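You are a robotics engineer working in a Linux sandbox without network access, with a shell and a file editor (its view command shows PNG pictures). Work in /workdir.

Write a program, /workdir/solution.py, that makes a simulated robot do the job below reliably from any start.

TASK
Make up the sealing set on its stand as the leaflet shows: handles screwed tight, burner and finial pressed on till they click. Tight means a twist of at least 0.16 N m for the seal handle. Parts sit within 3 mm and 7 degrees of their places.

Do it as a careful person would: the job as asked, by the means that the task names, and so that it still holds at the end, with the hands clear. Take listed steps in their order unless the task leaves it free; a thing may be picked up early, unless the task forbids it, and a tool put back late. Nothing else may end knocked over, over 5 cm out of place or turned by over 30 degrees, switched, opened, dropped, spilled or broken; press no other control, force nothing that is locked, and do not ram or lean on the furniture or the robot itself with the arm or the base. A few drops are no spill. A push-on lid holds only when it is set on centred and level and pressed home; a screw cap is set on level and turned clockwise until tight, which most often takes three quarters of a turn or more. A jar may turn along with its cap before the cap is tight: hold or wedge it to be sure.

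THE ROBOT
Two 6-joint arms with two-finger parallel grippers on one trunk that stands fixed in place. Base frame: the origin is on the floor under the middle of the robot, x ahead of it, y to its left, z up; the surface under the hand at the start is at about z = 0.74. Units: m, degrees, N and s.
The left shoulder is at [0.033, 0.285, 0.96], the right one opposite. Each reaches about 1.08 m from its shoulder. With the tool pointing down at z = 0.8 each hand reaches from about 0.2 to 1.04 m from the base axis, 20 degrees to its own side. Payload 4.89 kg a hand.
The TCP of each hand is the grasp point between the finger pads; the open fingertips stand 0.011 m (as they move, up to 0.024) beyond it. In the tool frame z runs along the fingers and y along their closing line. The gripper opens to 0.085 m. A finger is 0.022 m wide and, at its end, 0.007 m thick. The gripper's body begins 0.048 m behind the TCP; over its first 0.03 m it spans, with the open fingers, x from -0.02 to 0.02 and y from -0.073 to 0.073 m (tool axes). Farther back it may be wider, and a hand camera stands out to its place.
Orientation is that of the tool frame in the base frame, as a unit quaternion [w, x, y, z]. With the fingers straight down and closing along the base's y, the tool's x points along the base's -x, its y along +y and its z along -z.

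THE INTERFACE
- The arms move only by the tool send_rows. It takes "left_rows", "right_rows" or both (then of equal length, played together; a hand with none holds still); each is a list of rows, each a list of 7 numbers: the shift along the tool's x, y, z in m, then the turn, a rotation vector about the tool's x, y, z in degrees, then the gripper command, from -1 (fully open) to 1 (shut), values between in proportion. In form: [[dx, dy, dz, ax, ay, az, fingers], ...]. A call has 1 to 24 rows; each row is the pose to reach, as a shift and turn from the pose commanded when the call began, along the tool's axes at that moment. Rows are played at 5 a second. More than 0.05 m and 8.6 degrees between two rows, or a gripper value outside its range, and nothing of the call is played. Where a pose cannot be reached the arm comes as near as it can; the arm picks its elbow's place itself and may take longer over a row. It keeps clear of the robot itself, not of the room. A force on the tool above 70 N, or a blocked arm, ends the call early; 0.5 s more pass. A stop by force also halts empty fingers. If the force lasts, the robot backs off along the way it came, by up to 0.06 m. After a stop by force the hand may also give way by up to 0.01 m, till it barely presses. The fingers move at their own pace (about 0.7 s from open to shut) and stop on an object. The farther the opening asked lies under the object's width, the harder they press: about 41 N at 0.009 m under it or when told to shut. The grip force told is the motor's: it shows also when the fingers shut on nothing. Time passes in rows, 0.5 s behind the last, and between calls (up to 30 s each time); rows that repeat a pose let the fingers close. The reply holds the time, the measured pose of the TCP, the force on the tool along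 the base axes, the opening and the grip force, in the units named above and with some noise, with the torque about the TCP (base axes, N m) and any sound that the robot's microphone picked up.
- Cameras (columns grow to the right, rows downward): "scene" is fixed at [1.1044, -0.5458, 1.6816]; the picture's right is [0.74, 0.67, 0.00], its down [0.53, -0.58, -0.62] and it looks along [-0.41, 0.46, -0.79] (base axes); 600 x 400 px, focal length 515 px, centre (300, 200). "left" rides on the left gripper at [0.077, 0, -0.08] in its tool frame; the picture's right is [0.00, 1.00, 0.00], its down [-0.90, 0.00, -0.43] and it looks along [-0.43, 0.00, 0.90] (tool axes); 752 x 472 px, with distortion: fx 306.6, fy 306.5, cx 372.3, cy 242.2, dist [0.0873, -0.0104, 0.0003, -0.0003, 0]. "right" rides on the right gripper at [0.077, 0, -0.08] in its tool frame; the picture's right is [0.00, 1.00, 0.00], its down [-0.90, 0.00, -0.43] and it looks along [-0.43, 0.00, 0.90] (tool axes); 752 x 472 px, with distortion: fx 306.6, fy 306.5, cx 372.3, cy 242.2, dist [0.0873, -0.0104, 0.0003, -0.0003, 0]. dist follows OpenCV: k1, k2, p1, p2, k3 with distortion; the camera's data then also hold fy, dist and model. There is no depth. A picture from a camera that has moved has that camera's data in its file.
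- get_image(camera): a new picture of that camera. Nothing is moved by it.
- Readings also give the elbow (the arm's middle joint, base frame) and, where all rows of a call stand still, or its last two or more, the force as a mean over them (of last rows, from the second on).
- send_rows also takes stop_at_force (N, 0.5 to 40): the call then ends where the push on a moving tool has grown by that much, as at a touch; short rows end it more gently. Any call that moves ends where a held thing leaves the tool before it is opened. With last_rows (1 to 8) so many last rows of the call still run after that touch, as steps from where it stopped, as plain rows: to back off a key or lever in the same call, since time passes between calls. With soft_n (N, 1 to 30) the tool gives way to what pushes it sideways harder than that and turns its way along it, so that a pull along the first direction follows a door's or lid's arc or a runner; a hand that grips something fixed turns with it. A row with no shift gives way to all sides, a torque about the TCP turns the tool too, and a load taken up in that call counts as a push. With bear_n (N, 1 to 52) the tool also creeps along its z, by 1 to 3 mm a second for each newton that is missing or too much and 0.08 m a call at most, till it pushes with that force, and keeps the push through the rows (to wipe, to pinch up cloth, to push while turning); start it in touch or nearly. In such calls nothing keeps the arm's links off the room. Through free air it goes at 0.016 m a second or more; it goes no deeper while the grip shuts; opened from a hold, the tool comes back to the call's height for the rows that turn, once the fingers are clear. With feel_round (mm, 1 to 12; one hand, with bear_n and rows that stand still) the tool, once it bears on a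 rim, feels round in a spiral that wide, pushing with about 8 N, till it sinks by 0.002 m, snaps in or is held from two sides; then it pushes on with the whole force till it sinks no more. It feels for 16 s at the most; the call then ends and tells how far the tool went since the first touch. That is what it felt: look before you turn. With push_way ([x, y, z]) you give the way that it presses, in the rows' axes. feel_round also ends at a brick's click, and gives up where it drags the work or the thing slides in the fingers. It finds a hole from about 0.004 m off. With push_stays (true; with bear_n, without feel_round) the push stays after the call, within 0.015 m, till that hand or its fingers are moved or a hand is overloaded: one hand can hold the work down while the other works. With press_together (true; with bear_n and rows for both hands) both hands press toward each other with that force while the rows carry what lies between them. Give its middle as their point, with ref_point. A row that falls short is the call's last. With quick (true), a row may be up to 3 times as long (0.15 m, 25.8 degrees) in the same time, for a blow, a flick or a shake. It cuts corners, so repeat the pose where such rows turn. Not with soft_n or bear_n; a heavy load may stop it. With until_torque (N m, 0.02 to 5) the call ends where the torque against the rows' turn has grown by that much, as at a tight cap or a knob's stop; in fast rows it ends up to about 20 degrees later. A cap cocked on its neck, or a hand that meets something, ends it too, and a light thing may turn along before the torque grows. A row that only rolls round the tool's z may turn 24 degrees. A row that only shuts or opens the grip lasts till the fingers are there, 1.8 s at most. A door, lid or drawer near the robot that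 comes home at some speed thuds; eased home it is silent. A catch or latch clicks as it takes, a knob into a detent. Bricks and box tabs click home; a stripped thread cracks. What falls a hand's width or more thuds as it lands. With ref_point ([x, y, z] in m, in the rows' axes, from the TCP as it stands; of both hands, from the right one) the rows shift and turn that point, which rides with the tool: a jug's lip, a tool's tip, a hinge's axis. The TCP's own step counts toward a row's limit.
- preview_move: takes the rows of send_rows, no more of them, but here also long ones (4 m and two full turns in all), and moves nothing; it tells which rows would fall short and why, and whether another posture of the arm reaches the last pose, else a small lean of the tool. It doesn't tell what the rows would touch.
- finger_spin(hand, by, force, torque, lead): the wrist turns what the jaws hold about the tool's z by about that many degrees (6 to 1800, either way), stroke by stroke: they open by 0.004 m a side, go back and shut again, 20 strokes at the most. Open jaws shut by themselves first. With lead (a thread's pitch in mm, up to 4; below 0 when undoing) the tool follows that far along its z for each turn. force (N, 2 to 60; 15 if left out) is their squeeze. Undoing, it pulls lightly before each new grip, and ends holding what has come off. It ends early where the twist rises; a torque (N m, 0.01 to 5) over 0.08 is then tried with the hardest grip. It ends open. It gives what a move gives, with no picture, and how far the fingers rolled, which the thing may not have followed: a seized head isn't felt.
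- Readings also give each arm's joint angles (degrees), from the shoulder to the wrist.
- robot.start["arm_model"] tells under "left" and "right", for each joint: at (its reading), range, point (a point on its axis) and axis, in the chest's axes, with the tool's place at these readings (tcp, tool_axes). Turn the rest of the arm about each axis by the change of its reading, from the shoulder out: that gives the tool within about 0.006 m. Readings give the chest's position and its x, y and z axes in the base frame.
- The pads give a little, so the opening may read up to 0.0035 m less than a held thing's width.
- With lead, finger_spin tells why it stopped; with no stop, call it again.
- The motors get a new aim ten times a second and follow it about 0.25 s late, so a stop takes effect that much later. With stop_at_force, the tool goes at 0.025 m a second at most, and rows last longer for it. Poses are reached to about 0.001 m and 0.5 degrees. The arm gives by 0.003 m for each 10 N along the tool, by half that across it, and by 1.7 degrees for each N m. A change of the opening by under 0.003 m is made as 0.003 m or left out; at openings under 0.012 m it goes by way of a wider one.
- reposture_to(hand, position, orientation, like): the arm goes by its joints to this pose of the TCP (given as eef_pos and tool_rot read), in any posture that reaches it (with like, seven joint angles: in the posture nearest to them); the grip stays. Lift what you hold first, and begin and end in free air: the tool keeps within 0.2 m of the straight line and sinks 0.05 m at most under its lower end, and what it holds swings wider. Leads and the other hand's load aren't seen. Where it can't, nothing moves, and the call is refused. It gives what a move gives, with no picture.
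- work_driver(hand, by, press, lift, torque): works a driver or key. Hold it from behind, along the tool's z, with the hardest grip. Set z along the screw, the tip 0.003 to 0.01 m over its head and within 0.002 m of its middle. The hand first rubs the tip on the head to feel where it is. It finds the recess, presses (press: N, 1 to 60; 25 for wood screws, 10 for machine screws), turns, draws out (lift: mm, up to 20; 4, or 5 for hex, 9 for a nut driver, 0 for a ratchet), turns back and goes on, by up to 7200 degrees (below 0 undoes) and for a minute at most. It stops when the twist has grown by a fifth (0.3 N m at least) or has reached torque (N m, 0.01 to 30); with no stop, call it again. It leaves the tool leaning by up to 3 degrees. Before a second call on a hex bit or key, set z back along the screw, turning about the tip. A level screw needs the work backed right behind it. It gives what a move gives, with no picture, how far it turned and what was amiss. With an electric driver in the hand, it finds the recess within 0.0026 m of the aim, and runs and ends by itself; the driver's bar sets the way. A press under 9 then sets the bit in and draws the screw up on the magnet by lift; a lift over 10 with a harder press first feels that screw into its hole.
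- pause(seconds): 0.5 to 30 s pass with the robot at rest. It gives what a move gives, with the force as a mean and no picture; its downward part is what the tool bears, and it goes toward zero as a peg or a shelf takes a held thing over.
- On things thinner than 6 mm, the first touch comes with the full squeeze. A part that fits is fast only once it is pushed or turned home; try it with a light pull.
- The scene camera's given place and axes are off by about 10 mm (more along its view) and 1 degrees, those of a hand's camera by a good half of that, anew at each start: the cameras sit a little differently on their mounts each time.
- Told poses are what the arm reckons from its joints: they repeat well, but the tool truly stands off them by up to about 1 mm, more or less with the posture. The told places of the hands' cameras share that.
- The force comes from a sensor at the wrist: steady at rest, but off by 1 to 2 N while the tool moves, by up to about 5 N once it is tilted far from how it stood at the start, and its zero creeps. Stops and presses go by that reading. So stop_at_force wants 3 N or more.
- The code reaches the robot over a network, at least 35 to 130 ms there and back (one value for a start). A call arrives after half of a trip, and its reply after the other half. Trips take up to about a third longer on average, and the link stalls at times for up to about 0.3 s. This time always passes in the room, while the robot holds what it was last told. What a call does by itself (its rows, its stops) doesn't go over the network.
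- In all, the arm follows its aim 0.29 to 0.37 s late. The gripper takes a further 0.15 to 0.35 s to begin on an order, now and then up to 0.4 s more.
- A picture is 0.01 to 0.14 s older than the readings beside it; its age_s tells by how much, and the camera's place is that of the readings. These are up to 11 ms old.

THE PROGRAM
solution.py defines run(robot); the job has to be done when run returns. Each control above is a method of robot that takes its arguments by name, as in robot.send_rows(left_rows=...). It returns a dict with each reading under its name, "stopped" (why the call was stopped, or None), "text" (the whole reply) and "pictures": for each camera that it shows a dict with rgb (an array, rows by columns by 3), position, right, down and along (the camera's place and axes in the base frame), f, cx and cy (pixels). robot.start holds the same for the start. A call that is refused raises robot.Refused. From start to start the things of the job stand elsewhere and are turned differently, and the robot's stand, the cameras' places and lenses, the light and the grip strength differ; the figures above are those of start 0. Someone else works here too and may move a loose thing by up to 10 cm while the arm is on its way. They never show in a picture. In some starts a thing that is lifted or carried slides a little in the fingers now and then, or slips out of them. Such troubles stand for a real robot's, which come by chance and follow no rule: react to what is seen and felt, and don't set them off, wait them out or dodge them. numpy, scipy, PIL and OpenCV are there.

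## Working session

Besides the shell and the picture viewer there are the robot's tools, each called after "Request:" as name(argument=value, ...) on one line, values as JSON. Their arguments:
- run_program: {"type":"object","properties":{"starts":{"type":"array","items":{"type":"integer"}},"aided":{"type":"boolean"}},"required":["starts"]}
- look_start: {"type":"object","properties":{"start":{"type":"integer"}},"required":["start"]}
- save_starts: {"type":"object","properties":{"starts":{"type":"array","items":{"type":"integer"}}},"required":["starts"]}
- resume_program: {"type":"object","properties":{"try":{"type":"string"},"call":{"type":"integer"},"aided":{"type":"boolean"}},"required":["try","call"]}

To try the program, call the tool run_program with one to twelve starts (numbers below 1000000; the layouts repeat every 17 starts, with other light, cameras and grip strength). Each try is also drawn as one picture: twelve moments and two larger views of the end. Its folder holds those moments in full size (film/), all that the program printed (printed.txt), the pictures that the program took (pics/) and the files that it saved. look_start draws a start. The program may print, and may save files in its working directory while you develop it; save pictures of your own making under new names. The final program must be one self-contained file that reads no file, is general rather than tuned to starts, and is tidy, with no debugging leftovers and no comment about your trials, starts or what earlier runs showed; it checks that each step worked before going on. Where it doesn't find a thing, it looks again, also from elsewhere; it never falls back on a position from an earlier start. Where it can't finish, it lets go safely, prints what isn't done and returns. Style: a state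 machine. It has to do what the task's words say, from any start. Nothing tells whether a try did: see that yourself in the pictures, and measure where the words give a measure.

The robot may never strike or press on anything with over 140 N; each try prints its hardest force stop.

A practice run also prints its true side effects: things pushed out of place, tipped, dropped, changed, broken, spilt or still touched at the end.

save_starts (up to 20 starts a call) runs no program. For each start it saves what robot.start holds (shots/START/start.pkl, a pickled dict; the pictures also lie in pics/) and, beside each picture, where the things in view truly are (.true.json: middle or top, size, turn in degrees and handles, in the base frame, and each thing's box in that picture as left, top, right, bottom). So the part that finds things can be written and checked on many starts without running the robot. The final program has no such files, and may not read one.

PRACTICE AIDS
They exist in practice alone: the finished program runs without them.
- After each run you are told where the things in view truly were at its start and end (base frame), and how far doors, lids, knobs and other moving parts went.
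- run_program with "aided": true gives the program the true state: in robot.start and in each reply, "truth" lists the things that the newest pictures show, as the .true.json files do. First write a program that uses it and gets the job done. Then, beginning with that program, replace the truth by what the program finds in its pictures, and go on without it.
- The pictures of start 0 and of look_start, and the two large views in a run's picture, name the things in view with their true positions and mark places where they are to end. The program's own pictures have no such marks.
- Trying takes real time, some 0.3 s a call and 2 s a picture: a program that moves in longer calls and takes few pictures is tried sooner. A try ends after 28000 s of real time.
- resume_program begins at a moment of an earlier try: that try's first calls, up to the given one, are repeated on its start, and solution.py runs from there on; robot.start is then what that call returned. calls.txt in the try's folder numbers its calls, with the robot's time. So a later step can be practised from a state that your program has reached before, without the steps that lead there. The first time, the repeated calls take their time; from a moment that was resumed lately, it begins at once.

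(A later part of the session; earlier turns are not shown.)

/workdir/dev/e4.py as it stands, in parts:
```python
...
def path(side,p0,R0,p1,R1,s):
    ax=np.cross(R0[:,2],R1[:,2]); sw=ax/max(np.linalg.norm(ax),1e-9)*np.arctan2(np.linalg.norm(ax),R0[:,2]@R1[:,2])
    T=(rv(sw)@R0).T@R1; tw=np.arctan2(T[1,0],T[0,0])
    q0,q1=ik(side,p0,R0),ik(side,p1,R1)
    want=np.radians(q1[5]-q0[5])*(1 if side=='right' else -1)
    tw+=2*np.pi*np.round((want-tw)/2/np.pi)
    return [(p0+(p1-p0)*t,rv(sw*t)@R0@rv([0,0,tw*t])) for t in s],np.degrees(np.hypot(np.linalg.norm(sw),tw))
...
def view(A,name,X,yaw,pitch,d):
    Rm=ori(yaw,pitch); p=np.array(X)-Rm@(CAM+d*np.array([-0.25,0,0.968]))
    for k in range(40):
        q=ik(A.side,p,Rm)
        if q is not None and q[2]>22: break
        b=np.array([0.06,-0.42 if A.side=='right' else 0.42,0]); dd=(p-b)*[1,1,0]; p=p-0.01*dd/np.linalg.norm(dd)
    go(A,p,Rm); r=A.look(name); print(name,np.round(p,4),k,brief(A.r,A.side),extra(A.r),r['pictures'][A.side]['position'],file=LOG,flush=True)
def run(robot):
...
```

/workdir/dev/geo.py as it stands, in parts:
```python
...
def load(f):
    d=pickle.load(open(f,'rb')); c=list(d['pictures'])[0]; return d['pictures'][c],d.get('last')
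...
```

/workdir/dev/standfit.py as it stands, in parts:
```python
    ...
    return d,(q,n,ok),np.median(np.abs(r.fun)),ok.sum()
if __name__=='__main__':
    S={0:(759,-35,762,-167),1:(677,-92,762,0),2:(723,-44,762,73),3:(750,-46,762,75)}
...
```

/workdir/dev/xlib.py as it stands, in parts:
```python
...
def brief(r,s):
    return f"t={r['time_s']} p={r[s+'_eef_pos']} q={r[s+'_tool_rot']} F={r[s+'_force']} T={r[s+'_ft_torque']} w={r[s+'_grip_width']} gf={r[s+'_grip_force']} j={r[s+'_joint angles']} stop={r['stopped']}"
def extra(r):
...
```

```bash
cd /workdir
cat > src/a_head.py <<'E'
"""Makes up the sealing set on its stand, in the order of the leaflet.

Every thing on the table has a 3D model that is fitted to the edges in the hand cameras' pictures. The cameras are
calibrated on the stand. A state machine takes the parts one by one: find, grasp, carry, insert, fasten, check.
"""
import itertools
from dataclasses import dataclass

import cv2
import numpy as np
from scipy.optimize import least_squares
from scipy.spatial.transform import Rotation

MM = 0.001
X, Y, Z = np.eye(3)
TABLE_Z = 0.74
STAND_HEIGHT = 28 * MM
TRAY_FLOOR = 5 * MM


# ---------------------------------------------------------------- geometry

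def turn(axis, degrees):
    return Rotation.from_rotvec(np.multiply(axis, degrees), degrees=True).as_matrix()


def unit(v):
    return v / np.maximum(np.linalg.norm(v, axis=-1, keepdims=True), 1e-12)


def length(v):
    return float(np.linalg.norm(v))


def bearing(v):
    return float(np.degrees(np.arctan2(v[1], v[0])))


def angle_between(a, b):
    return float(np.degrees(np.arctan2(length(np.cross(a, b)), a @ b)))


def swing(a, b):
    """The shortest rotation that takes direction a to direction b."""
    return turn(unit(np.cross(a, b)), angle_between(a, b))


def wrap(degrees, period=360):
    return (degrees + period / 2) % period - period / 2


class Pose:
    def __init__(self, p=(0, 0, 0), R=np.eye(3)):
        self.p, self.R = np.array(p, float), np.array(R, float)

    def __matmul__(self, other):
        return Pose(self.out(other.p), self.R @ other.R)

    def inverse(self):
        return Pose(-self.p @ self.R, self.R.T)

    def out(self, points):
        return np.asarray(points) @ self.R.T + self.p

    def into(self, points):
        return (np.asarray(points) - self.p) @ self.R

    def shifted(self, by):
        return Pose(self.p + by, self.R)

    def turned(self, R, about):
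        return Pose(about + R @ (self.p - about), R @ self.R)


def flat_pose(x, y, z, yaw=0.0):
    return Pose((x, y, z), turn(Z, yaw))


def line(a, b, step, margin=0.0):
    """Points along a straight edge, with its direction."""
    a, b = np.array(a, float), np.array(b, float)
    count = max(int(length(b - a) * (1 - 2 * margin) / step), 1)
    share = margin + (1 - 2 * margin) * (np.arange(count) + 0.5) / count
    return a + share[:, None] * (b - a), np.tile(unit(b - a), (count, 1))


def circle(centre, radius, step):
    angles = np.linspace(0, 2 * np.pi, max(int(2 * np.pi * radius / step), 10), endpoint=False)
    outward = np.c_[np.cos(angles), np.sin(angles), 0 * angles]
    return np.add(centre, radius * outward), np.cross(Z, outward)


class Box:
    def __init__(self, x, y, z):
        """Spans along the three axes, in mm."""
        self.low, self.high = np.sort([x, y, z], axis=1).T * MM
        self.corners = np.array(list(itertools.product(*zip(self.low, self.high))))

    def distance(self, points):
        beyond = np.maximum(self.low - points, points - self.high)
        return np.linalg.norm(np.maximum(beyond, 0), axis=-1) + np.minimum(beyond.max(axis=-1), 0)

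    def contains(self, points, margin):
        return ((points > self.low - margin) & (points < self.high + margin)).all(axis=-1)

    def edges(self, eye, step):
        seen = [eye < self.low, eye > self.high]
        found = []
        for along, i, j in itertools.product(range(3), (0, 1), (0, 1)):
            u, v = (along + 1) % 3, (along + 2) % 3
            if seen[i][u] or seen[j][v]:
                a, b = self.low.copy(), self.high.copy()
                a[u] = b[u] = (self.low, self.high)[i][u]
                a[v] = b[v] = (self.low, self.high)[j][v]
                found.append(line(a, b, step, 0.06))
        return found

    def hulls(self):
        return [self.corners]

    def skin(self, step):
        grid = [np.linspace(a, b, int(np.ceil((b - a) / step)) + 1) for a, b in zip(self.low, self.high)]
        points = np.stack(np.meshgrid(*grid), axis=-1).reshape(-1, 3)
        return points[~self.contains(points, -1e-6)]


class Lathe:
    def __init__(self, *profile, at=(0, 0)):
        """A solid of revolution from (radius, height) pairs in mm, bottom to top."""
        self.radii, self.heights = np.array(profile, float).T * MM
        self.centre = np.array([*at, 0.0]) * MM
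        self.outline = np.c_[np.r_[0, self.radii, 0], np.r_[self.heights[0], self.heights, self.heights[-1]]]
        self.normals = unit(np.diff(self.outline, axis=0)[:, ::-1] * [1, -1])
        reach = self.radii.max()
        self.low = self.centre + [-reach, -reach, self.heights[0]]
        self.high = self.centre + [reach, reach, self.heights[-1]]

    def distance(self, points):
        local = points - self.centre
        section = np.stack([np.hypot(local[..., 0], local[..., 1]), local[..., 2]], axis=-1)[..., None, :]
        start, side = self.outline[:-1], np.diff(self.outline, axis=0)
        share = np.clip(((section - start) * side).sum(axis=-1) / (side ** 2).sum(axis=-1), 0, 1)
        gap = np.linalg.norm(section - start - share[..., None] * side, axis=-1).min(axis=-1)
        return np.where(self.contains(points, 0), -gap, gap)

    def contains(self, points, margin):
        local = points - self.centre
        height = local[..., 2]
        return ((height > self.heights[0] - margin) & (height < self.heights[-1] + margin)
                & (np.hypot(local[..., 0], local[..., 1]) < np.interp(height, self.heights, self.radii) + margin))

    def edges(self, eye, step):
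        eye = eye - self.centre
        found = []
        for k, (radius, height) in enumerate(zip(self.radii, self.heights)):
            below, above = self.normals[k], self.normals[k + 1]
            if below[0] * above[1] - below[1] * above[0] > 0:
                points, tangents = circle([0, 0, height], radius, step)
                sight = np.c_[points[:, :2] @ eye[:2] / radius - radius, eye[2] - points[:, 2]]
                low_seen, high_seen = sight @ below > 0, sight @ above > 0
                keep = low_seen | high_seen if below @ above < 0.55 else low_seen != high_seen
                found.append((points[keep] + self.centre, tangents[keep]))
        for (r0, z0), (r1, z1), normal in zip(self.outline[1:-2], self.outline[2:-1], self.normals[1:-1]):
            spread = (normal[0] * r0 - normal[1] * (eye[2] - z0)) / max(normal[0] * length(eye[:2]), 1e-9)
            if abs(spread) < 1 and z1 - z0 > step / 2:
                for side in (-1, 1):
                    angle = np.arctan2(eye[1], eye[0]) + side * np.arccos(spread)
                    outward = np.array([np.cos(angle), np.sin(angle), 0])
                    found.append(line(self.centre + r0 * outward + z0 * Z, self.centre + r1 * outward + z1 * Z, step))
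        return found

    def hulls(self):
        rings = [circle(self.centre + z * Z, r, r / 3)[0] for r, z in zip(self.radii, self.heights)]
        return [np.vstack(pair) for pair in zip(rings, rings[1:])]

    def skin(self, step):
        heights = np.unique(np.r_[self.heights, np.arange(self.heights[0], self.heights[-1], step)])
        return np.vstack([circle(self.centre + z * Z, np.interp(z, self.heights, self.radii), step)[0]
                          for z in heights])


class Shape:
    """Pieces that make up a thing, and rims: edges of openings, drawn anticlockwise about the darker side."""

    def __init__(self, *pieces, rims=(), step=1.5 * MM, outlined=True):
        self.pieces, self.rims, self.step, self.outlined = pieces, list(rims), step, outlined
        self.low = np.min([piece.low for piece in pieces], axis=0)
        self.high = np.max([piece.high for piece in pieces], axis=0)
        self.middle = (self.low + self.high) / 2
        self.height = self.high[2]
        self.size = length(self.high - self.middle)


def round_rim(x, y, z, radius, step=1.5):
    return circle(np.array([x, y, z]) * MM, radius * MM, step * MM)


def square_rim(x, y, z, half_x, half_y, step=2.0, dark_inside=True):
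    corners = np.array([[x + i * half_x, y + j * half_y, z] for i, j in ((-1, -1), (1, -1), (1, 1), (-1, 1))]) * MM
    corners = corners if dark_inside else corners[::-1]
    sides = [line(a, b, step * MM, min(0.15, 2 * MM / length(b - a))) for a, b in zip(corners, np.roll(corners, -1, 0))]
    return tuple(np.vstack(each) for each in zip(*sides))


class Thing:
    def __init__(self, kind, pose):
        self.kind, self.pose, self.shape = kind, pose, SHAPES[kind]

    @property
    def middle(self):
        return self.pose.out(self.shape.middle)

    @property
    def axis(self):
        return self.pose.R[:, 2]

    def at(self, pose):
        return Thing(self.kind, pose)

    def distance(self, points):
        local = self.pose.into(points)
        return np.min([piece.distance(local) for piece in self.shape.pieces], axis=0)

    def skin(self, step=4 * MM):
        return self.pose.out(np.vstack([piece.skin(step) for piece in self.shape.pieces]))

    def edges(self, eye):
        """Points and directions of the edges that face the eye, and which of them are rims."""
        shape, eye = self.shape, self.pose.into(eye)
        outline = [e for piece in shape.pieces for e in piece.edges(eye, shape.step)] if shape.outlined else []
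        rims = [rim for rim in shape.rims if eye[2] > rim[0][0, 2] + 10 * MM]
        points, tangents = (np.vstack(each) for each in zip((np.zeros((0, 3)),) * 2, *outline, *rims))
        is_rim = np.arange(len(points)) >= sum(len(edge[0]) for edge in outline)
        return self.pose.out(points), tangents @ self.pose.R.T, is_rim

    def hides(self, points, eye, margin):
        """Which of the points lie behind this thing, seen from the eye."""
        hidden = np.zeros(len(points), bool)
        start = self.pose.into(points)
        sight = unit(self.pose.into(eye) - start) + 1e-12
        for piece in self.shape.pieces:
            a, b = (piece.low - margin - start) / sight, (piece.high + margin - start) / sight
            enter, leave = np.maximum(np.minimum(a, b).max(axis=1), 0), np.maximum(a, b).min(axis=1)
            hit = leave > enter
            if isinstance(piece, Lathe) and hit.any():
                way = enter[hit, None] + (leave - enter)[hit, None] * np.linspace(0, 1, 30)
                hit[hit] = piece.contains(start[hit, None] + way[..., None] * sight[hit, None], margin).any(axis=1)
            hidden |= hit
        return hidden
E
cat > src/b_shapes.py <<'E'


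# ---------------------------------------------------------------- the things (mm)

SOCKETS = [(-98, 45), (-36, 45), (26, 45)]
WELL = (94, 43)
BATON_HOLES = [(-100, -50), (-58, -50), (-16, -50), (26, -50)]
SPINDLE = (88, -42)

SPOOL = Shape(Lathe((20.5, 0), (20.5, 17)), rims=[round_rim(0, 0, 17, 4.2)])
BATON = Shape(Box((-6, 6), (-6, 6), (0, 90)), step=2 * MM)
SHAPES = {
    'stand': Shape(Box((-130, 130), (-85, 85), (0, 28)), Lathe((3.5, 28), (3.5, 74), at=SPINDLE), outlined=False,
                   rims=[square_rim(0, 0, 28, 130, 85, 6, dark_inside=False), round_rim(*WELL, 28, 22.6, 2.5),
                         *(square_rim(x, y, 28, 13.5, 13.5, 2.5) for x, y in SOCKETS),
                         *(square_rim(x, y, 28, 6.6, 6.6) for x, y in BATON_HOLES)]),
    'die': Shape(Box((-13, 13), (-13, 13), (0, 24)), Lathe((4, 24), (4, 48), (3.2, 49))),
    'ferrule': Shape(Lathe((10.5, 0), (10.5, 12)), rims=[round_rim(0, 0, 12, 4.5)]),
    'handle': Shape(Lathe((9.5, 0), (10.5, 18), (8, 28), (13, 42), (14, 60), (8, 68))),
    'lamp': Shape(Lathe((22, 0), (22, 30), (8, 38), (7.5, 38.1), (7.5, 49))),
    'burner': Shape(Lathe((12, 0), (12, 13), (5, 13.1), (5, 22), (2.5, 22.1), (2.5, 28))),
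    'snuffer': Shape(Lathe((9.5, 0), (9.5, 24), (5, 26))),
    'green spool': SPOOL,
    'red spool': SPOOL,
    'finial': Shape(Lathe((8.5, 0), (8.5, 16), (4, 18))),
    'red baton': BATON,
    'green baton': BATON,
    'blue baton': BATON,
}
E
cat > src/c_view.py <<'E'


# ---------------------------------------------------------------- the gripper

OPEN = 0.085
CAMERA_AXES = np.array([[0, 1, 0], [-0.9028, 0, -0.4301], [-0.4301, 0, 0.9028]]).T


def fingertip(opening):
    """How far the fingertips stand beyond the TCP at this opening."""
    return np.sqrt(0.0575 ** 2 - (opening / 2 - 0.0057) ** 2) - 0.033


def finger_boxes(opening):
    inner, tip = opening / 2 / MM, fingertip(opening) / MM
    spans = [((-11, 11), (inner, inner + 7.5), (tip - 38, tip)),
             ((-11, 11), (inner, inner + 13), (tip - 38, tip - 20)),
             ((-14, 14), (inner, inner + 31), (tip - 58, tip - 35)),
             ((-20, 20), (0, max(inner + 31, 66)), (-95, tip - 55))]
    return [Box(x, np.multiply(y, side), z) for x, y, z in spans for side in (-1, 1)]


# ---------------------------------------------------------------- pictures

class View:
    """A picture. mount is the camera's error of place (mm) and turn (degrees), shared by all its pictures."""

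    def __init__(self, picture, mount=None, camera_in_tool=None, opening=OPEN):
        self.rgb = picture['rgb'].astype(np.float32)
        axes = np.c_[picture['right'], picture['down'], picture['along']]
        self.told = Pose(picture['position'], Rotation.from_matrix(axes).as_matrix())
        self.focal = np.array([picture['f'], picture.get('fy', picture['f'])])
        self.centre = np.array([picture['cx'], picture['cy']]) - 0.5
        self.distortion = picture.get('dist', np.zeros(5))
        self.mount = np.zeros(6) if mount is None else mount
        self.tool = None if camera_in_tool is None else self.told @ camera_in_tool.inverse()
        self.opening = opening
        self.carried = []
        self.update()

    def camera(self, mount):
        return self.told @ Pose(mount[:3] * MM, turn(mount[3:], 1))

    def update(self):
        """Takes over the mount's present values, and masks the fingers."""
        self.pose = self.camera(self.mount)
        self.free = np.ones(self.rgb.shape[:2], np.uint8)
        if self.tool is not None:
            for box in finger_boxes(self.opening):
                self.fill(self.free, self.tool.out(box.skin(10 * MM)), 0)
        self.free = cv2.erode(self.free, np.ones((9, 9), np.uint8), borderValue=0)

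    def project(self, points, pose=None):
        local = (pose or self.pose).into(points)
        depth = np.maximum(local[..., 2], 1e-4)
        x, y = np.clip(local[..., 0] / depth, -2, 2), np.clip(local[..., 1] / depth, -1.4, 1.4)
        k1, k2, p1, p2, k3 = self.distortion
        r2 = x * x + y * y
        gain = 1 + r2 * (k1 + r2 * (k2 + r2 * k3))
        bent = [x * gain + 2 * p1 * x * y + p2 * (r2 + 2 * x * x), y * gain + p1 * (r2 + 2 * y * y) + 2 * p2 * x * y]
        return np.stack(bent, axis=-1) * self.focal + self.centre

    def fill(self, image, points, value):
        corners = np.round(self.project(points) * 16).astype(np.int32)
        cv2.fillConvexPoly(image, cv2.convexHull(corners), value, shift=4)

    def sample(self, pixels, image=None, method=cv2.INTER_LINEAR):
        """Values at pixel positions of any array shape; zero outside the picture."""
        image = self.rgb if image is None else image
        flat = pixels.reshape(-1, 2)
        padded = np.zeros((len(flat) // 1024 + 1, 1024, 2), np.float32)
        padded.reshape(-1, 2)[:len(flat)] = flat
        values = cv2.remap(image, padded, None, method).reshape(-1, *image.shape[2:])
        return values[:len(flat)].reshape(*pixels.shape[:-1], *image.shape[2:])

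    def shows(self, pixels):
        return self.sample(pixels, self.free, cv2.INTER_NEAREST) > 0

    def visible(self, thing, points, others):
        """Which of a thing's points neither the fingers, the thing itself nor other things hide."""
        pixels = self.project(points)
        if thing in self.carried:
            seen = ((pixels > 4) & (pixels < np.subtract(self.rgb.shape[1::-1], 5))).all(axis=1)
        else:
            seen = self.shows(pixels)
        eye = self.pose.p
        way = thing.middle - eye
        seen &= ~thing.hides(points, eye, -0.3 * MM)
        for other in [*others, *self.carried]:
            nearest = eye + way * np.clip((other.middle - eye) @ way / (way @ way), 0, 1)
            if other is not thing and length(other.middle - nearest) < other.shape.size + thing.shape.size:
                seen &= ~other.hides(points + unit(eye - points) * 2 * MM, eye, 0.8 * MM)
        return seen


@dataclass
class Trace:
    """Edge points of a model and where a picture shows them, along their normals."""
    view: View
    points: np.ndarray
    normals: np.ndarray
    found: np.ndarray
    weights: np.ndarray

    def misses(self, pose, camera=None):
        return ((self.view.project(pose.out(self.points), camera) - self.found) * self.normals).sum(axis=1)


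def trace(view, thing, others, reach):
    """Looks for each visible edge point of the thing within reach pixels across the edge."""
    points, tangents, is_rim = thing.edges(view.pose.p)
    seen = view.visible(thing, points, others)
    points, tangents, is_rim = points[seen], tangents[seen], is_rim[seen]
    pixels = view.project(points)
    along = view.project(points + 0.1 * MM * tangents) - pixels
    normals = unit(along)[:, ::-1] * [-1, 1]
    offsets = np.arange(-reach - 1.5, reach + 1.6, 0.5)
    across = pixels[:, None] + offsets[:, None] * normals[:, None]
    strips = [view.sample(across + side * unit(along)[:, None], method=cv2.INTER_CUBIC) for side in (-1, 0, 1)]
    profile = sum(strips) / 3
    change = (profile[:, 2:] - profile[:, :-2]) * 100 / (profile[:, 1:-1].mean(axis=2, keepdims=True) + 40)
    slope = np.where(is_rim[:, None], change.mean(axis=2), np.sqrt((change ** 2).mean(axis=2)))
    before, here, after = slope[:, :-2], slope[:, 1:-1], slope[:, 2:]
    offsets = offsets[2:-2]
    peaks = np.where((here >= before) & (here > after), np.maximum(here, 0), 0)
    best = np.argmax(np.sqrt(peaks) * np.exp(-0.5 * (offsets / reach) ** 2), axis=1)
    before, here, after, peak = (values[np.arange(len(best)), best] for values in (before, here, after, peaks))
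    shift = offsets[best] + np.clip(0.25 * (before - after) / np.minimum(before - 2 * here + after, -1e-6), -0.3, 0.3)
    weights = np.clip((peak - 1.2) / 3, 0, 1)
    return Trace(view, thing.pose.into(points), normals, pixels + shift[:, None] * normals, weights)


def support(traces, pose, within=1.0):
    """The share of the visible edge points that the pictures bear out, and their number."""
    agree = np.concatenate([np.sqrt(t.weights) * (np.abs(t.misses(pose)) < within) for t in traces])
    return float(agree.sum() / max(len(agree), 1)), len(agree)


def fit(thing, views, others, shift_mm, turn_degrees, reaches=(6, 3, 1.5), axes=np.eye(3)):
    """Moves the thing onto its edges in the pictures and returns their support. shift_mm and turn_degrees tell how
    uncertain its pose is along and about each of the axes."""
    first, pivot = thing.pose, thing.middle
    scales = np.r_[np.multiply(shift_mm, MM), turn_degrees]
    free = np.flatnonzero(scales)
    change = np.zeros(6)

    def posed(values):
        amounts = values * scales
        return first.turned(turn(axes @ amounts[3:], 1), pivot).shifted(axes @ amounts[:3])

    for reach in reaches:
        traces = [trace(view, thing, others, reach) for view in views]
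        traces = [t for t in traces if len(t.points)]
        if not traces:
            return 0.0, 0

        def misses(values):
            pose = posed(values)
            return np.concatenate([t.misses(pose) for t in traces])

        now = misses(change)
        slopes = np.stack([(misses(change + 1e-3 * np.eye(6)[k]) - now) * 1e3 for k in free], axis=1)
        trust = np.concatenate([t.weights for t in traces])
        step = np.zeros(len(free))
        for width in np.geomspace(reach, max(reach / 4, 0.4), 6):
            weighted = slopes.T * trust / (1 + ((now + slopes @ step) / width) ** 2) ** 2
            step = -np.linalg.solve(weighted @ slopes + np.eye(len(free)), weighted @ now + change[free])
        change[free] += step
        thing.pose = posed(change)
    return support(traces, thing.pose)


def calibrate(stand, views, mount):
    """Finds the stand's pose and the camera's mount error together, from several of its pictures."""
    start = np.r_[stand.pose.p[:2] / MM, TABLE_Z / MM, bearing(stand.pose.R[:, 0]), np.zeros(6)]
    spread = np.array([30, 30, 0.7, 10, 8, 8, 10, 1, 1, 1])
    values = start.copy()

    def solve(traces, width):
        def misses(v):
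            pose = flat_pose(*v[:3] * MM, v[3])
            return np.concatenate([t.misses(pose, t.view.camera(v[4:])) * t.weights for t in traces]
                                  + [(v - start) / spread * width])
        return least_squares(misses, values, loss='soft_l1', f_scale=width, x_scale=spread).x

    singles = []
    for view in views:
        single = stand.at(stand.pose)
        match_stand(single, view, 30 * MM, 6)
        share, count = fit(single, [view], [], (20, 20, 20), (1.5, 1.5, 5), (8, 5, 3, 2))
        if share > 0.6 and count > 100:
            singles.append(trace(view, single, [], 2))
    if len(singles) < 3:
        return False
    values = solve(singles, 1.0)
    for reach in (2.5, 1.5):
        mount[:] = values[4:]
        stand.pose = flat_pose(*values[:3] * MM, values[3])
        for view in views:
            view.update()
        traces = [trace(view, stand, [], reach) for view in views]
        values = solve(traces, 0.3)
    mount[:] = values[4:]
    stand.pose = flat_pose(*values[:3] * MM, values[3])
    for view in views:
        view.update()
    return support(traces, stand.pose, 0.6)[0] > 0.6


def stand_template(cell):
    """The stand's top from above: light wood with dark holes and a darker surround."""
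    x, y = np.meshgrid(np.arange(-138, 138.1, cell / MM), np.arange(-93, 93.1, cell / MM))
    template = np.where((np.abs(x) < 130) & (np.abs(y) < 85), 1, 0.55)
    for holes, half in ((SOCKETS, 13.5), (BATON_HOLES, 6.6)):
        for hole_x, hole_y in holes:
            template[(np.abs(x - hole_x) < half) & (np.abs(y - hole_y) < half)] = 0
    template[np.hypot(x - WELL[0], y - WELL[1]) < 22.6] = 0.1
    return template.astype(np.float32)


def match_stand(stand, view, within, degrees, cell=3 * MM):
    """Moves the stand to where its pattern best matches the picture, near its present pose. Returns the match."""
    template = stand_template(cell)
    rows, columns = template.shape
    margin = int(within / cell)
    half = int(np.hypot(rows, columns) / 2 + 1.42 * margin) + 2
    grid = np.stack(np.meshgrid(*[np.arange(-half, half + 1) * cell] * 2, [STAND_HEIGHT]), axis=-1)[:, :, 0]
    pixels = view.project(stand.pose.out(grid))
    shown = view.shows(pixels)
    if not shown.any():
        return 0.0
    light = np.log(view.sample(pixels, cv2.GaussianBlur(view.rgb[..., 1], (0, 0), 0.8)) + 30)
    light[~shown] = np.percentile(light[shown], 70)
    size = np.array([columns, rows]) + 2 * margin
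    best = (-1.0, stand.pose)
    for yaw in np.arange(-degrees, degrees + 0.1, 3):
        R = turn(Z, yaw)
        warp = np.c_[R[:2, :2], half - R[:2, :2] @ (size - 1) / 2]
        turned = cv2.warpAffine(light, warp, size, flags=cv2.INTER_LINEAR | cv2.WARP_INVERSE_MAP)
        _, score, _, spot = cv2.minMaxLoc(cv2.matchTemplate(turned, template, cv2.TM_CCOEFF_NORMED))
        if score > best[0]:
            best = score, stand.pose @ Pose(R @ np.r_[np.subtract(spot, margin) * cell, 0], R)
    stand.pose = best[1]
    return best[0]
E
cat > dev/lib.py <<'E'
"""dev helper: loads src/*.py into one namespace"""
import glob,pickle,json,os,time,sys
exec(compile(''.join(open(f).read() for f in sorted(glob.glob('/workdir/src/*.py'))),'/workdir/dev/_all.py','exec'))
open('/workdir/dev/_all.py','w').write(''.join(open(f).read() for f in sorted(glob.glob('/workdir/src/*.py'))))
np.set_printoptions(precision=2,suppress=True,linewidth=200)
CIT={'left':Pose((.0771,.0005,-.0783),CAMERA_AXES),'right':Pose((.0773,-.0005,-.0797),CAMERA_AXES)}
def loadview(f,mounts):
    d=pickle.load(open(f,'rb')); c=list(d['pictures'])[0]
    if c=='scene': return View(d['pictures'][c])
    v=View(d['pictures'][c],mounts[c],CIT[c],d['last'][c+'_grip_width']); v.name=f; v.side=c; return v
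def truth(s):
    T={}
    for c in ['scene','left','right']:
        for t in json.load(open(f'/workdir/shots/{s}/pics/000_{c}.true.json'))['things']: T[(t['name'],tuple(t['centre']))]=t
    return list(T.values())
def overlay(view,things,centre=None,half=60,zoom=5,others=(),mask=False):
    im=view.rgb[:,:,::-1].astype(np.uint8).copy()
    if mask:
        im[cv2.morphologyEx(view.free,cv2.MORPH_GRADIENT,np.ones((2,2),np.uint8))>0]=(255,0,255)
    if centre is None: o=np.zeros(2); sz=np.array(im.shape[1::-1])
    else: o=np.round(view.project(centre))-half; sz=np.array([2*half]*2)
    M=np.array([[zoom,0,(-o[0]+.5)*zoom-.5],[0,zoom,(-o[1]+.5)*zoom-.5]],float)
    im=cv2.warpAffine(im,M,tuple(int(a) for a in sz*zoom),flags=cv2.INTER_CUBIC)
    for t in things:
        P,_,_=t.edges(view.pose.p); P=P[view.visible(t,P,others)]
        for u in view.project(P)@M[:,:2].T+M[:,2]: cv2.circle(im,tuple(int(a) for a in np.round(u)),1 if zoom>2 else 0,(255,255,0) if 'green' not in t.kind else (255,0,255),-1)
    return im
def sheet(ims,n,f='/workdir/dev/img/t.png'):
    ims=list(ims); ims+=[np.zeros_like(ims[0])]*(-len(ims)%n)
    cv2.imwrite(f,np.vstack([np.hstack(ims[i:i+n]) for i in range(0,len(ims),n)]))
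E
cat > dev/t_cal.py <<'E'
import sys; sys.path.insert(0,'/workdir/dev')
from lib import *
out={}
for s in (0,1,2,4,5,6,8,9,11,12,14,16):
    st=pickle.load(open(f'runs/007_start{s}/start.pkl','rb')); tr=truth(s)[0]
    t0=time.time(); res=[]
    for c in ('scene','left','right'):
        v=View(st['pictures'][c],None,CIT.get(c)); S=Thing('stand',flat_pose(.75,.05,TABLE_Z))
        sc=match_stand(S,v,0.36,180,5*MM); res.append((sc,S))
    print(s,[(round(a,2),((b.pose.p[:2]-tr['centre'][:2])*1000).round().tolist(),round(wrap(bearing(b.pose.R[:,0])-tr['yaw']))) for a,b in res],'%.1fs'%(time.time()-t0))
    S=max(res,key=lambda r:r[0])[1]
    M={'left':np.zeros(6),'right':np.zeros(6)}
    for side in M:
        V=[loadview(f'runs/007_start{s}/{side[0].upper()}{i}.pkl',M) for i in range(7)]
        t0=time.time(); ok=calibrate(S,V,M[side])
        print('    ',side,ok,(S.pose.p-[*tr['centre'][:2],.74])*1000,round(wrap(bearing(S.pose.R[:,0])-tr['yaw']),2),M[side],'%.1fs'%(time.time()-t0))
    out[s]=(M,S.pose.p,S.pose.R)
pickle.dump(out,open('dev/cal.pkl','wb'))
E
python3 dev/t_cal.py
```

```text
0 [(0.85, [-25.0, 15.0], -1), (0.6, [-3.0, 10.0], -1), (0.56, [-0.0, -5.0], -1)] 0.2s
     left True [-0.41 -0.36  0.64] 0.09 [ -1.16   3.36 -13.83   0.55  -0.13  -0.43] 0.2s
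     right True [ 0.22 -0.64  1.02] 0.01 [-3.39  4.63  1.7   0.19  0.77 -0.29] 0.2s
1 [(0.81, [3.0, 2.0], 0), (0.74, [3.0, 7.0], 0), (0.8, [-2.0, -3.0], 0)] 0.2s
     left True [ 0.25 -0.02 -0.07] 0.42 [-1.09 -2.46 -9.18 -0.05 -0.21 -0.55] 0.2s
     right True [ 0.16 -0.7  -0.17] 0.33 [ 0.25  2.06 -4.42 -0.27  0.05 -0.  ] 0.2s
2 [(0.83, [-13.0, 1.0], 2), (0.66, [-10.0, 11.0], -1), (0.71, [-1.0, 8.0], 2)] 0.2s
     left True [1.22 0.34 0.11] 0.0 [ 2.02  4.2  -5.49 -1.03 -0.83  0.09] 0.2s
     right True [0.5  0.63 0.54] -0.03 [-5.65  1.62  7.18  0.17  0.22  0.31] 0.2s
4 [(0.85, [4.0, -2.0], 0), (0.65, [-1.0, -1.0], 0), (0.8, [1.0, 8.0], 0)] 0.2s
     left True [ 0.29  0.59 -0.42] 0.37 [ 7.43  1.39 -4.16  0.18  0.05 -0.31] 0.2s
     right True [0.07 0.65 0.77] 0.43 [-2.37  1.95  3.29 -0.21 -0.48 -0.48] 0.2s
5 [(0.82, [-10.0, -17.0], 1), (0.73, [13.0, -9.0], 1), (0.67, [-1.0, 2.0], 1)] 0.2s
     left True [ 0.34 -0.06  2.09] 0.23 [ 2.03 -0.78 -1.34  0.49  0.2   0.43] 0.2s
     right True [ 0.17  0.16 -0.01] 0.25 [-2.74  1.88  2.34  0.02  0.24 -0.49] 0.2s
6 [(0.72, [5.0, -45.0], 1), (0.81, [-5.0, 1.0], 1), (0.77, [-1.0, -10.0], 1)] 0.2s
     left True [ 0.29 -0.44  0.79] 0.38 [ 1.74  5.17 -0.99 -0.11 -0.15 -0.22] 0.2s
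     right True [ 0.3  -0.33  0.27] 0.23 [ 3.84  2.83 -2.48  0.38  0.37  0.05] 0.2s
8 [(0.8, [-10.0, 15.0], -2), (0.66, [3.0, -7.0], 1), (0.64, [-3.0, -4.0], 1)] 0.2s
     left True [-0.21 -0.66 -0.15] 0.14 [ 4.52 -6.04 -8.83 -0.29  0.83 -0.1 ] 0.2s
     right True [ 0.88 -0.92 -1.85] 0.07 [-4.18 -1.66 -4.65 -0.39  0.45  0.46] 0.2s
9 [(0.8, [7.0, 1.0], 2), (0.68, [-3.0, 4.0], -1), (0.5, [-9.0, -1.0], -1)] 0.2s
     left True [-0.63  0.18 -0.76] 0.3 [ 4.97  2.54 -2.87  0.3  -0.58 -0.27] 0.2s
     right True [0.01 0.39 1.19] 0.29 [ 6.33  6.08  3.41 -0.19 -0.6  -0.32] 0.2s
11 [(0.83, [16.0, 4.0], 0), (0.45, [-69.0, -37.0], -6), (0.8, [4.0, -7.0], 0)] 0.2s
     left True [0.93 0.12 0.54] 0.23 [1.89 8.29 3.27 0.04 0.45 0.41] 0.2s
     right True [0.32 0.42 0.05] 0.28 [ 3.2  -2.59 -0.31 -0.08  0.21 -0.57] 0.2s
12 [(0.82, [3.0, 25.0], 0), (0.8, [-0.0, 5.0], 0), (0.81, [-0.0, 5.0], 0)] 0.2s
     left True [-0.12  0.35  0.57] 0.3 [-4.57 -2.65 -1.64  0.1  -0.16 -0.48] 0.2s
     right True [-0.17  0.57 -0.15] 0.18 [ 1.86  1.14  3.32  0.03 -0.59  0.36] 0.2s
14 [(0.77, [-26.0, 16.0], 3), (0.69, [-6.0, 8.0], 0), (0.63, [4.0, -7.0], 0)] 0.2s
     left True [-0.45 -0.26 -0.05] 0.35 [-5.08  0.44 -5.14 -0.44  0.04  0.16] 0.2s
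     right True [-0.52 -0.13  0.12] 0.24 [ 0.74 -3.45 -4.13  0.37  0.34 -0.42] 0.2s
16 [(0.78, [-4.0, 17.0], -1), (0.71, [6.0, 2.0], 2), (0.81, [-3.0, 12.0], -1)] 0.2s
     left True [ 0.63 -0.82  0.13] 0.21 [-5.3   0.43  7.53  0.01 -0.28  0.78] 0.3s
     right True [ 0.59 -0.47 -0.6 ] 0.28 [-4.62  3.61  9.3   0.04  0.09 -0.28] 0.2s
```

```bash
cd /workdir
python3 - <<'E'
import re
s=open('src/c_view.py').read()
s=s.replace("""    start = np.r_[stand.pose.p[:2] / MM, TABLE_Z / MM, bearing(stand.pose.R[:, 0]), np.zeros(6)]
    spread = np.array([30, 30, 0.7, 10, 8, 8, 10, 1, 1, 1])""","""    start = np.r_[stand.pose.p[:2] / MM, TABLE_Z / MM, bearing(stand.pose.R[:, 0]), np.zeros(6)]
    spread = np.array([30, 30, 0.02, 10, 8, 8, 10, 1, 1, 1])""")
open('src/c_view.py','w').write(s)
E
python3 dev/t_cal.py >/dev/null
cat > dev/t_shape.py <<'E'
import sys; sys.path.insert(0,'/workdir/dev')
from lib import *
cal=pickle.load(open('dev/cal.pkl','rb'))
M=cal[1][0]
C={n:loadview(f'runs/004_start1/{n}.pkl',M) for n in ['die','fer','han','lamp','lamp2','fin','fin2']}
V={s+str(i):loadview(f'runs/007_start1/{s}{i}.pkl',M) for s in 'LR' for i in range(7)}
def onplane(v,uv,z):
    r=least_squares(lambda x:v.project(np.r_[x,z])-uv,[.7,0]); return r.x
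b=onplane(C['lamp'],(200+243/1.7,60+(737-459)/1.7),.773); f=onplane(C['fin2'],(200+(1618-1224)/1.7,60+(742-459)/1.7),.758)
items=[('die',(.743,-.368,.745,86),['die','fer']),('ferrule',(.677,-.369,.745,0),['die','fer']),('handle',(.608,-.311,.745,0),['han','fer']),('lamp',(.663,.102,.745,0),['lamp2','lamp']),
('burner',(*b,.745,0),['lamp','lamp2']),('snuffer',(.642,.227,.745,0),['lamp','lamp2']),('green spool',(.721,.176,.745,0),['lamp','lamp2']),('finial',(*f,.74,0),['fin','fin2'])]
ims=[]
for k,p,ns in items:
    t=Thing(k,flat_pose(*p)); vs=[C[n] for n in ns]; vs+=[V[vs[0].side[0].upper()+str(i)] for i in range(3)]
    q=fit(t,vs,[],(3,3,0),(0,0,5 if k=='die' else 0)); print(k,q,t.pose.p*1000)
    for v in vs[:2]:
        h=int(t.shape.size*306/length(t.middle-v.pose.p)*1.0)+4
        ims.append(cv2.resize(overlay(v,[t],t.middle,h,max(1,round(220/h))),(440,440)))
sheet(ims,4)
E
python3 dev/t_shape.py
```

```text
die (0.817654550075531, 852) [ 743.28 -367.66  745.  ]
ferrule (0.9427510499954224, 486) [ 677.09 -369.25  745.  ]
handle (0.6978767514228821, 577) [ 608.28 -311.03  745.  ]
lamp (0.625592827796936, 1064) [663.08 101.51 745.  ]
burner (0.6907573938369751, 657) [642.55 170.27 745.  ]
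snuffer (0.721186637878418, 447) [641.56 227.19 745.  ]
green spool (0.6255040168762207, 806) [720.7  176.74 745.  ]
finial (0.0, 0) [ 739.95 1903.69  740.  ]
```

View /workdir/dev/img/t.png

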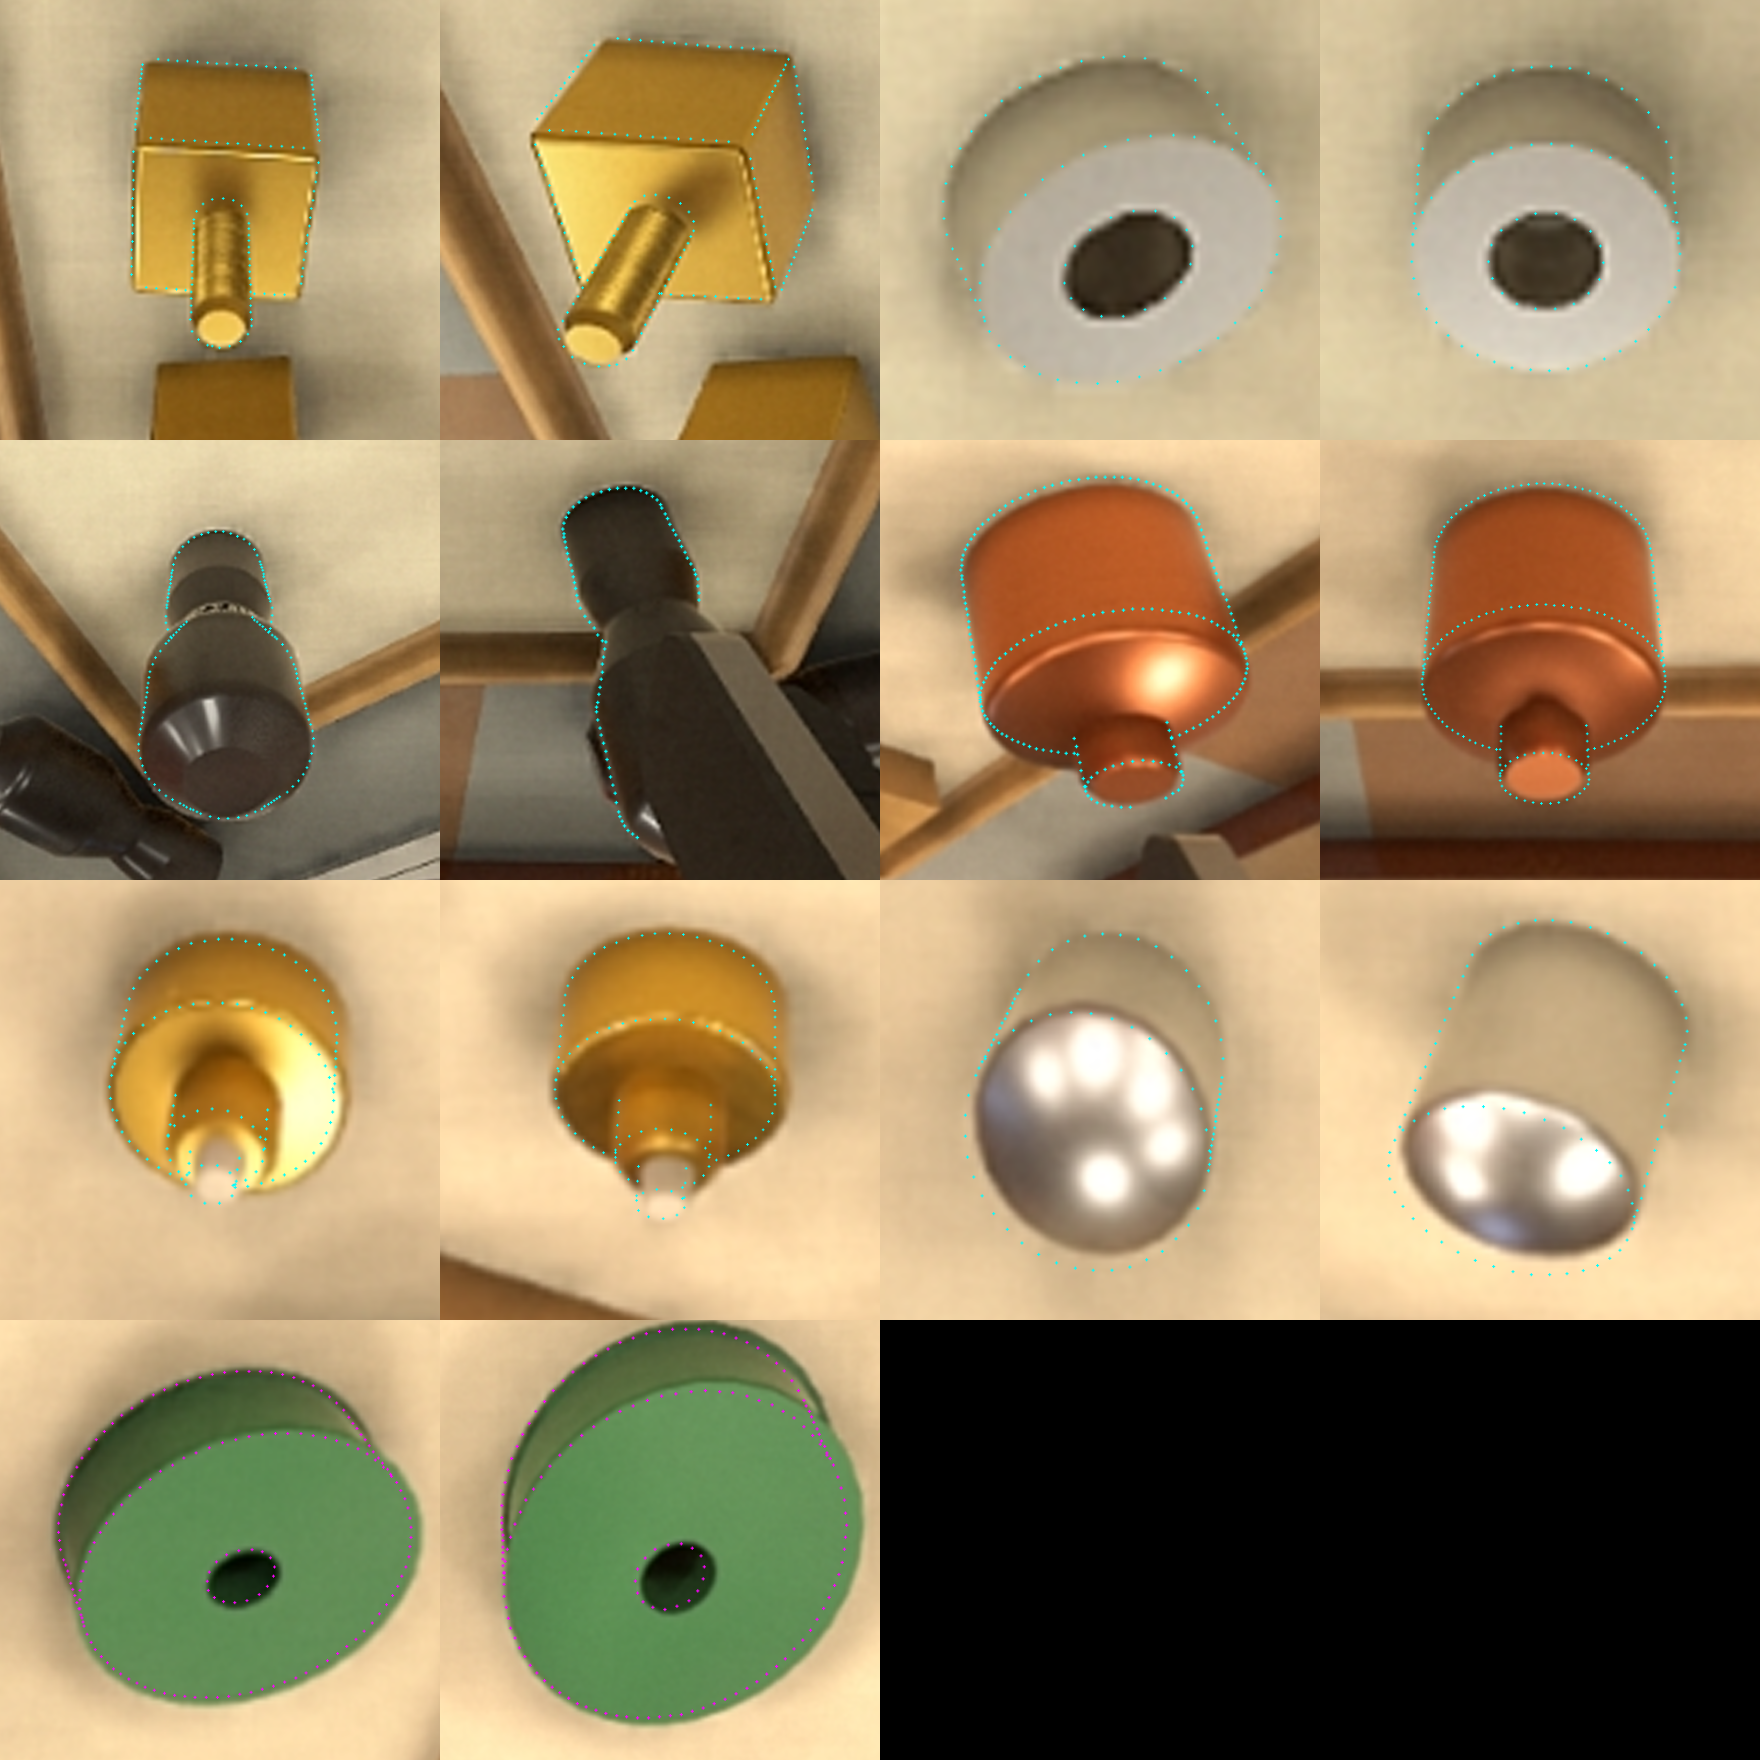

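```bash
cd /workdir; cat > dev/shapeopt.py <<'E'
import sys; sys.path.insert(0,'/workdir/dev')
from lib import *
import lib
from scipy.spatial import cKDTree
def shapeopt(kind,make,x0,inst,sig=1.0,freez=False,rounds=(4,3,2,1.5,1.5),tilt=False):
    """inst: list of (thing, views)"""
    x=np.array(x0,float)
    for reach in rounds:
        SHAPES[kind]=make(*x)
        obs=[]
        for t,vs in inst:
            t.shape=SHAPES[kind]
            obs.append([(v,tr.found,tr.weights*(tr.weights>.2),tr.normals) for v in vs for tr in [trace(v,t,[],reach)] if len(tr.found)])
        P0=[t.pose for t,_ in inst]
        def pose(i,d): return P0[i].turned(turn(d[3:]*[tilt,tilt,1],1),P0[i].p).shifted(d[:3]*MM*[1,1,freez])
        def f(y):
            sh=make(*y[:len(x)]); sh.step=0.6*MM; out=[(y[:len(x)]-x0)/sig*.5,y[len(x):]*.1]
            for i,o in enumerate(obs):
                t=Thing(kind,pose(i,y[len(x)+6*i:len(x)+6*i+6])); t.shape=sh
                for v,q,w,nn in o:
                    P,T,_=t.edges(v.pose.p); u=v.project(P); n=unit(v.project(P+1e-4*T)-u)[:,::-1]*[-1,1]
                    k=cKDTree(np.c_[u,n*6]).query(np.c_[q,nn*6])[1]
                    out.append(((u[k]-q)*n[k]).sum(1)*w)
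            return np.concatenate(out)
        def jac(y):
            f0=f(y); return np.stack([(f(y+.03*e)-f(y-.03*e))/.06 for e in np.eye(len(y))],1)
        r=least_squares(f,np.r_[x,np.zeros(6*len(inst))],jac,loss='cauchy',f_scale=max(.4,reach/3),max_nfev=4)
        x=r.x[:len(x)]
        for i,(t,_) in enumerate(inst): t.pose=pose(i,r.x[len(x)+6*i:len(x)+6*i+6])
    SHAPES[kind]=make(*x)
    for t,_ in inst: t.shape=SHAPES[kind]
    print(kind,x,[np.round(t.pose.p*1000,1).tolist() for t,_ in inst],flush=True)
    return x
def crops(t,vs,size=330):
    o=[]
    for v in vs:
        h=int(t.shape.size*306/length(t.middle-v.pose.p)*1.0)+4
        o.append(cv2.resize(overlay(v,[t],t.middle,h,max(1,round(size/2/h))),(size,size)))
    return o
if __name__=='__main__':
    cal=pickle.load(open('dev/cal.pkl','rb')); M=cal[1][0]
    C={n:loadview(f'runs/004_start1/{n}.pkl',M) for n in ['die','fer','han','lamp','lamp2','fin','fin2']}
    V={s+str(i):loadview(f'runs/007_start1/{s}{i}.pkl',M) for s in 'LR' for i in range(7)}
    Rv=[V['R0'],V['R1'],V['R2']];Lv=[V['L0'],V['L1'],V['L2']]
    ims=[]
    def go(kind,make,x0,ps,ns,sv,**kw):
        vs=[C[n] for n in ns]+sv; inst=[(Thing(kind,flat_pose(*p)),vs) for p in ps]
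        for t,_ in inst:
            SHAPES[kind]=t.shape=make(*x0); fit(t,vs,[],(3,3,0),(0,0,5 if kind=='die' else 0))
        shapeopt(kind,make,x0,inst,**kw); ims.extend(crops(inst[0][0],vs[:2]))
    def onplane(v,uv,z): return least_squares(lambda x:v.project(np.r_[x,z])-uv,v.pose.p[:2]).x
    f=onplane(C['fin2'],(200+(1618-1224)/1.7,60+(742-459)/1.7),.758)
    go('die',lambda a,h,r,c:Shape(Box((-a,a),(-a,a),(0,h)),Lathe((r,h),(r,48),(c,49))),[13,25.5,3.8,2.8],[(.743,-.368,.745,86),(.742,-.308,.745,94)],['die','fer'],Rv)
    go('ferrule',lambda r,h,q:Shape(Lathe((r,0),(r,h)),rims=[round_rim(0,0,h,q,.8)]),[10.5,12,4.5],[(.677,-.369,.745),(.676,-.309,.745)],['die','fer'],Rv)
    go('lamp',lambda r,h,q,g,t:Shape(Lathe((r,0),(r,h),(q,g),(q,t))),[21.7,33,7.3,40,49],[(.663,.102,.745)],['lamp2','lamp'],Lv)
    go('burner',lambda r,h,q,g,w,t:Shape(Lathe((r,0),(r,h),(q,h+.1),(q,g),(w,g+2),(w,t))),[12.6,13.5,6,22,2.7,28],[(.6428,.170,.745)],['lamp','lamp2'],Lv)
    go('snuffer',lambda r,h,t:Shape(Lathe((r,0),(r,h),(r*.6,h+(t-h)*.7),(1,t))),[9,22.5,26],[(.642,.227,.745)],['lamp','lamp2'],Lv)
    go('green spool',lambda r,h,q:Shape(Lathe((r,0),(r,h)),rims=[round_rim(0,0,h,q,.8)]),[21,17,4.5],[(.721,.176,.745)],['lamp','lamp2'],Lv)
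    go('finial',lambda r,h,t:Shape(Lathe((r,0),(r,h),(r*.6,h+(t-h)*.7),(1,t))),[8.5,14,18],[(*f,.74)],['fin','fin2'],Lv)
    mk=lambda r0,r1,z1,r2,z2,r3,z3,r4,z4,r5:Shape(Lathe((r0,0),(r1,z1),(r2,z2),(r3,z3),(r4,z4),(r5,68)))
    SHAPES['handle']=mk(9.5,10.5,18,8,28,13,42,14,60,8)
    a=Thing('handle',flat_pose(.6083,-.311,.745)); R=turn(Z,116-90)@turn(Y,86)
    best=None
    for yaw in range(0,360,10):
        R=turn(Z,yaw)@turn(Y,86); b=Thing('handle',Pose(np.array([.569,-.255,.753])-R@[0,0,.034],R)); q=fit(b,Rv+[V['R3']],[a],(3,3,2),(3,3,5))
        if best is None or q[0]>best[0][0]: best=q,b
    b=best[1]; print(best[0],b.axis)
    shapeopt('handle',mk,[9.5,10.5,18,8,28,13,42,14,60,8],[(a,[C['han'],C['fer']]+Rv),(b,Rv+[V['R3'],C['han']])],sig=2,freez=True,tilt=True)
    ims+=crops(b,[C['han'],V['R1'],V['R0'],V['R3']])
    sheet(ims,6)
E
time python3 dev/shapeopt.py
```

```text
die [12.59 25.97  3.8   3.17] [[743.1, -368.0, 745.0], [741.8, -307.8, 745.0]]
ferrule [10.43 12.09  4.15] [[677.1, -369.3, 745.0], [675.8, -309.4, 745.0]]
lamp [21.4  33.43  7.4  40.   48.34] [[662.8, 101.5, 745.0]]
burner [12.47 14.18  5.8  21.73  2.3  28.4 ] [[643.1, 170.2, 745.0]]
snuffer [ 9.27 21.59 26.  ] [[641.7, 227.3, 745.0]]
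green spool [21.31 17.04  4.11] [[721.1, 176.1, 745.0]]
finial [ 8.68 16.21 18.  ] [[788.0, 307.6, 740.0]]
(0.8742140531539917, 464) [0.95 0.29 0.1 ]
handle [ 9.98  9.93 16.49  7.32 26.56 13.43 39.56 13.47 61.47  6.94] [[607.9, -310.9, 744.8], [536.3, -264.9, 750.4]]
real	0m18.094s
user	0m22.568s
sys	0m0.107s
```

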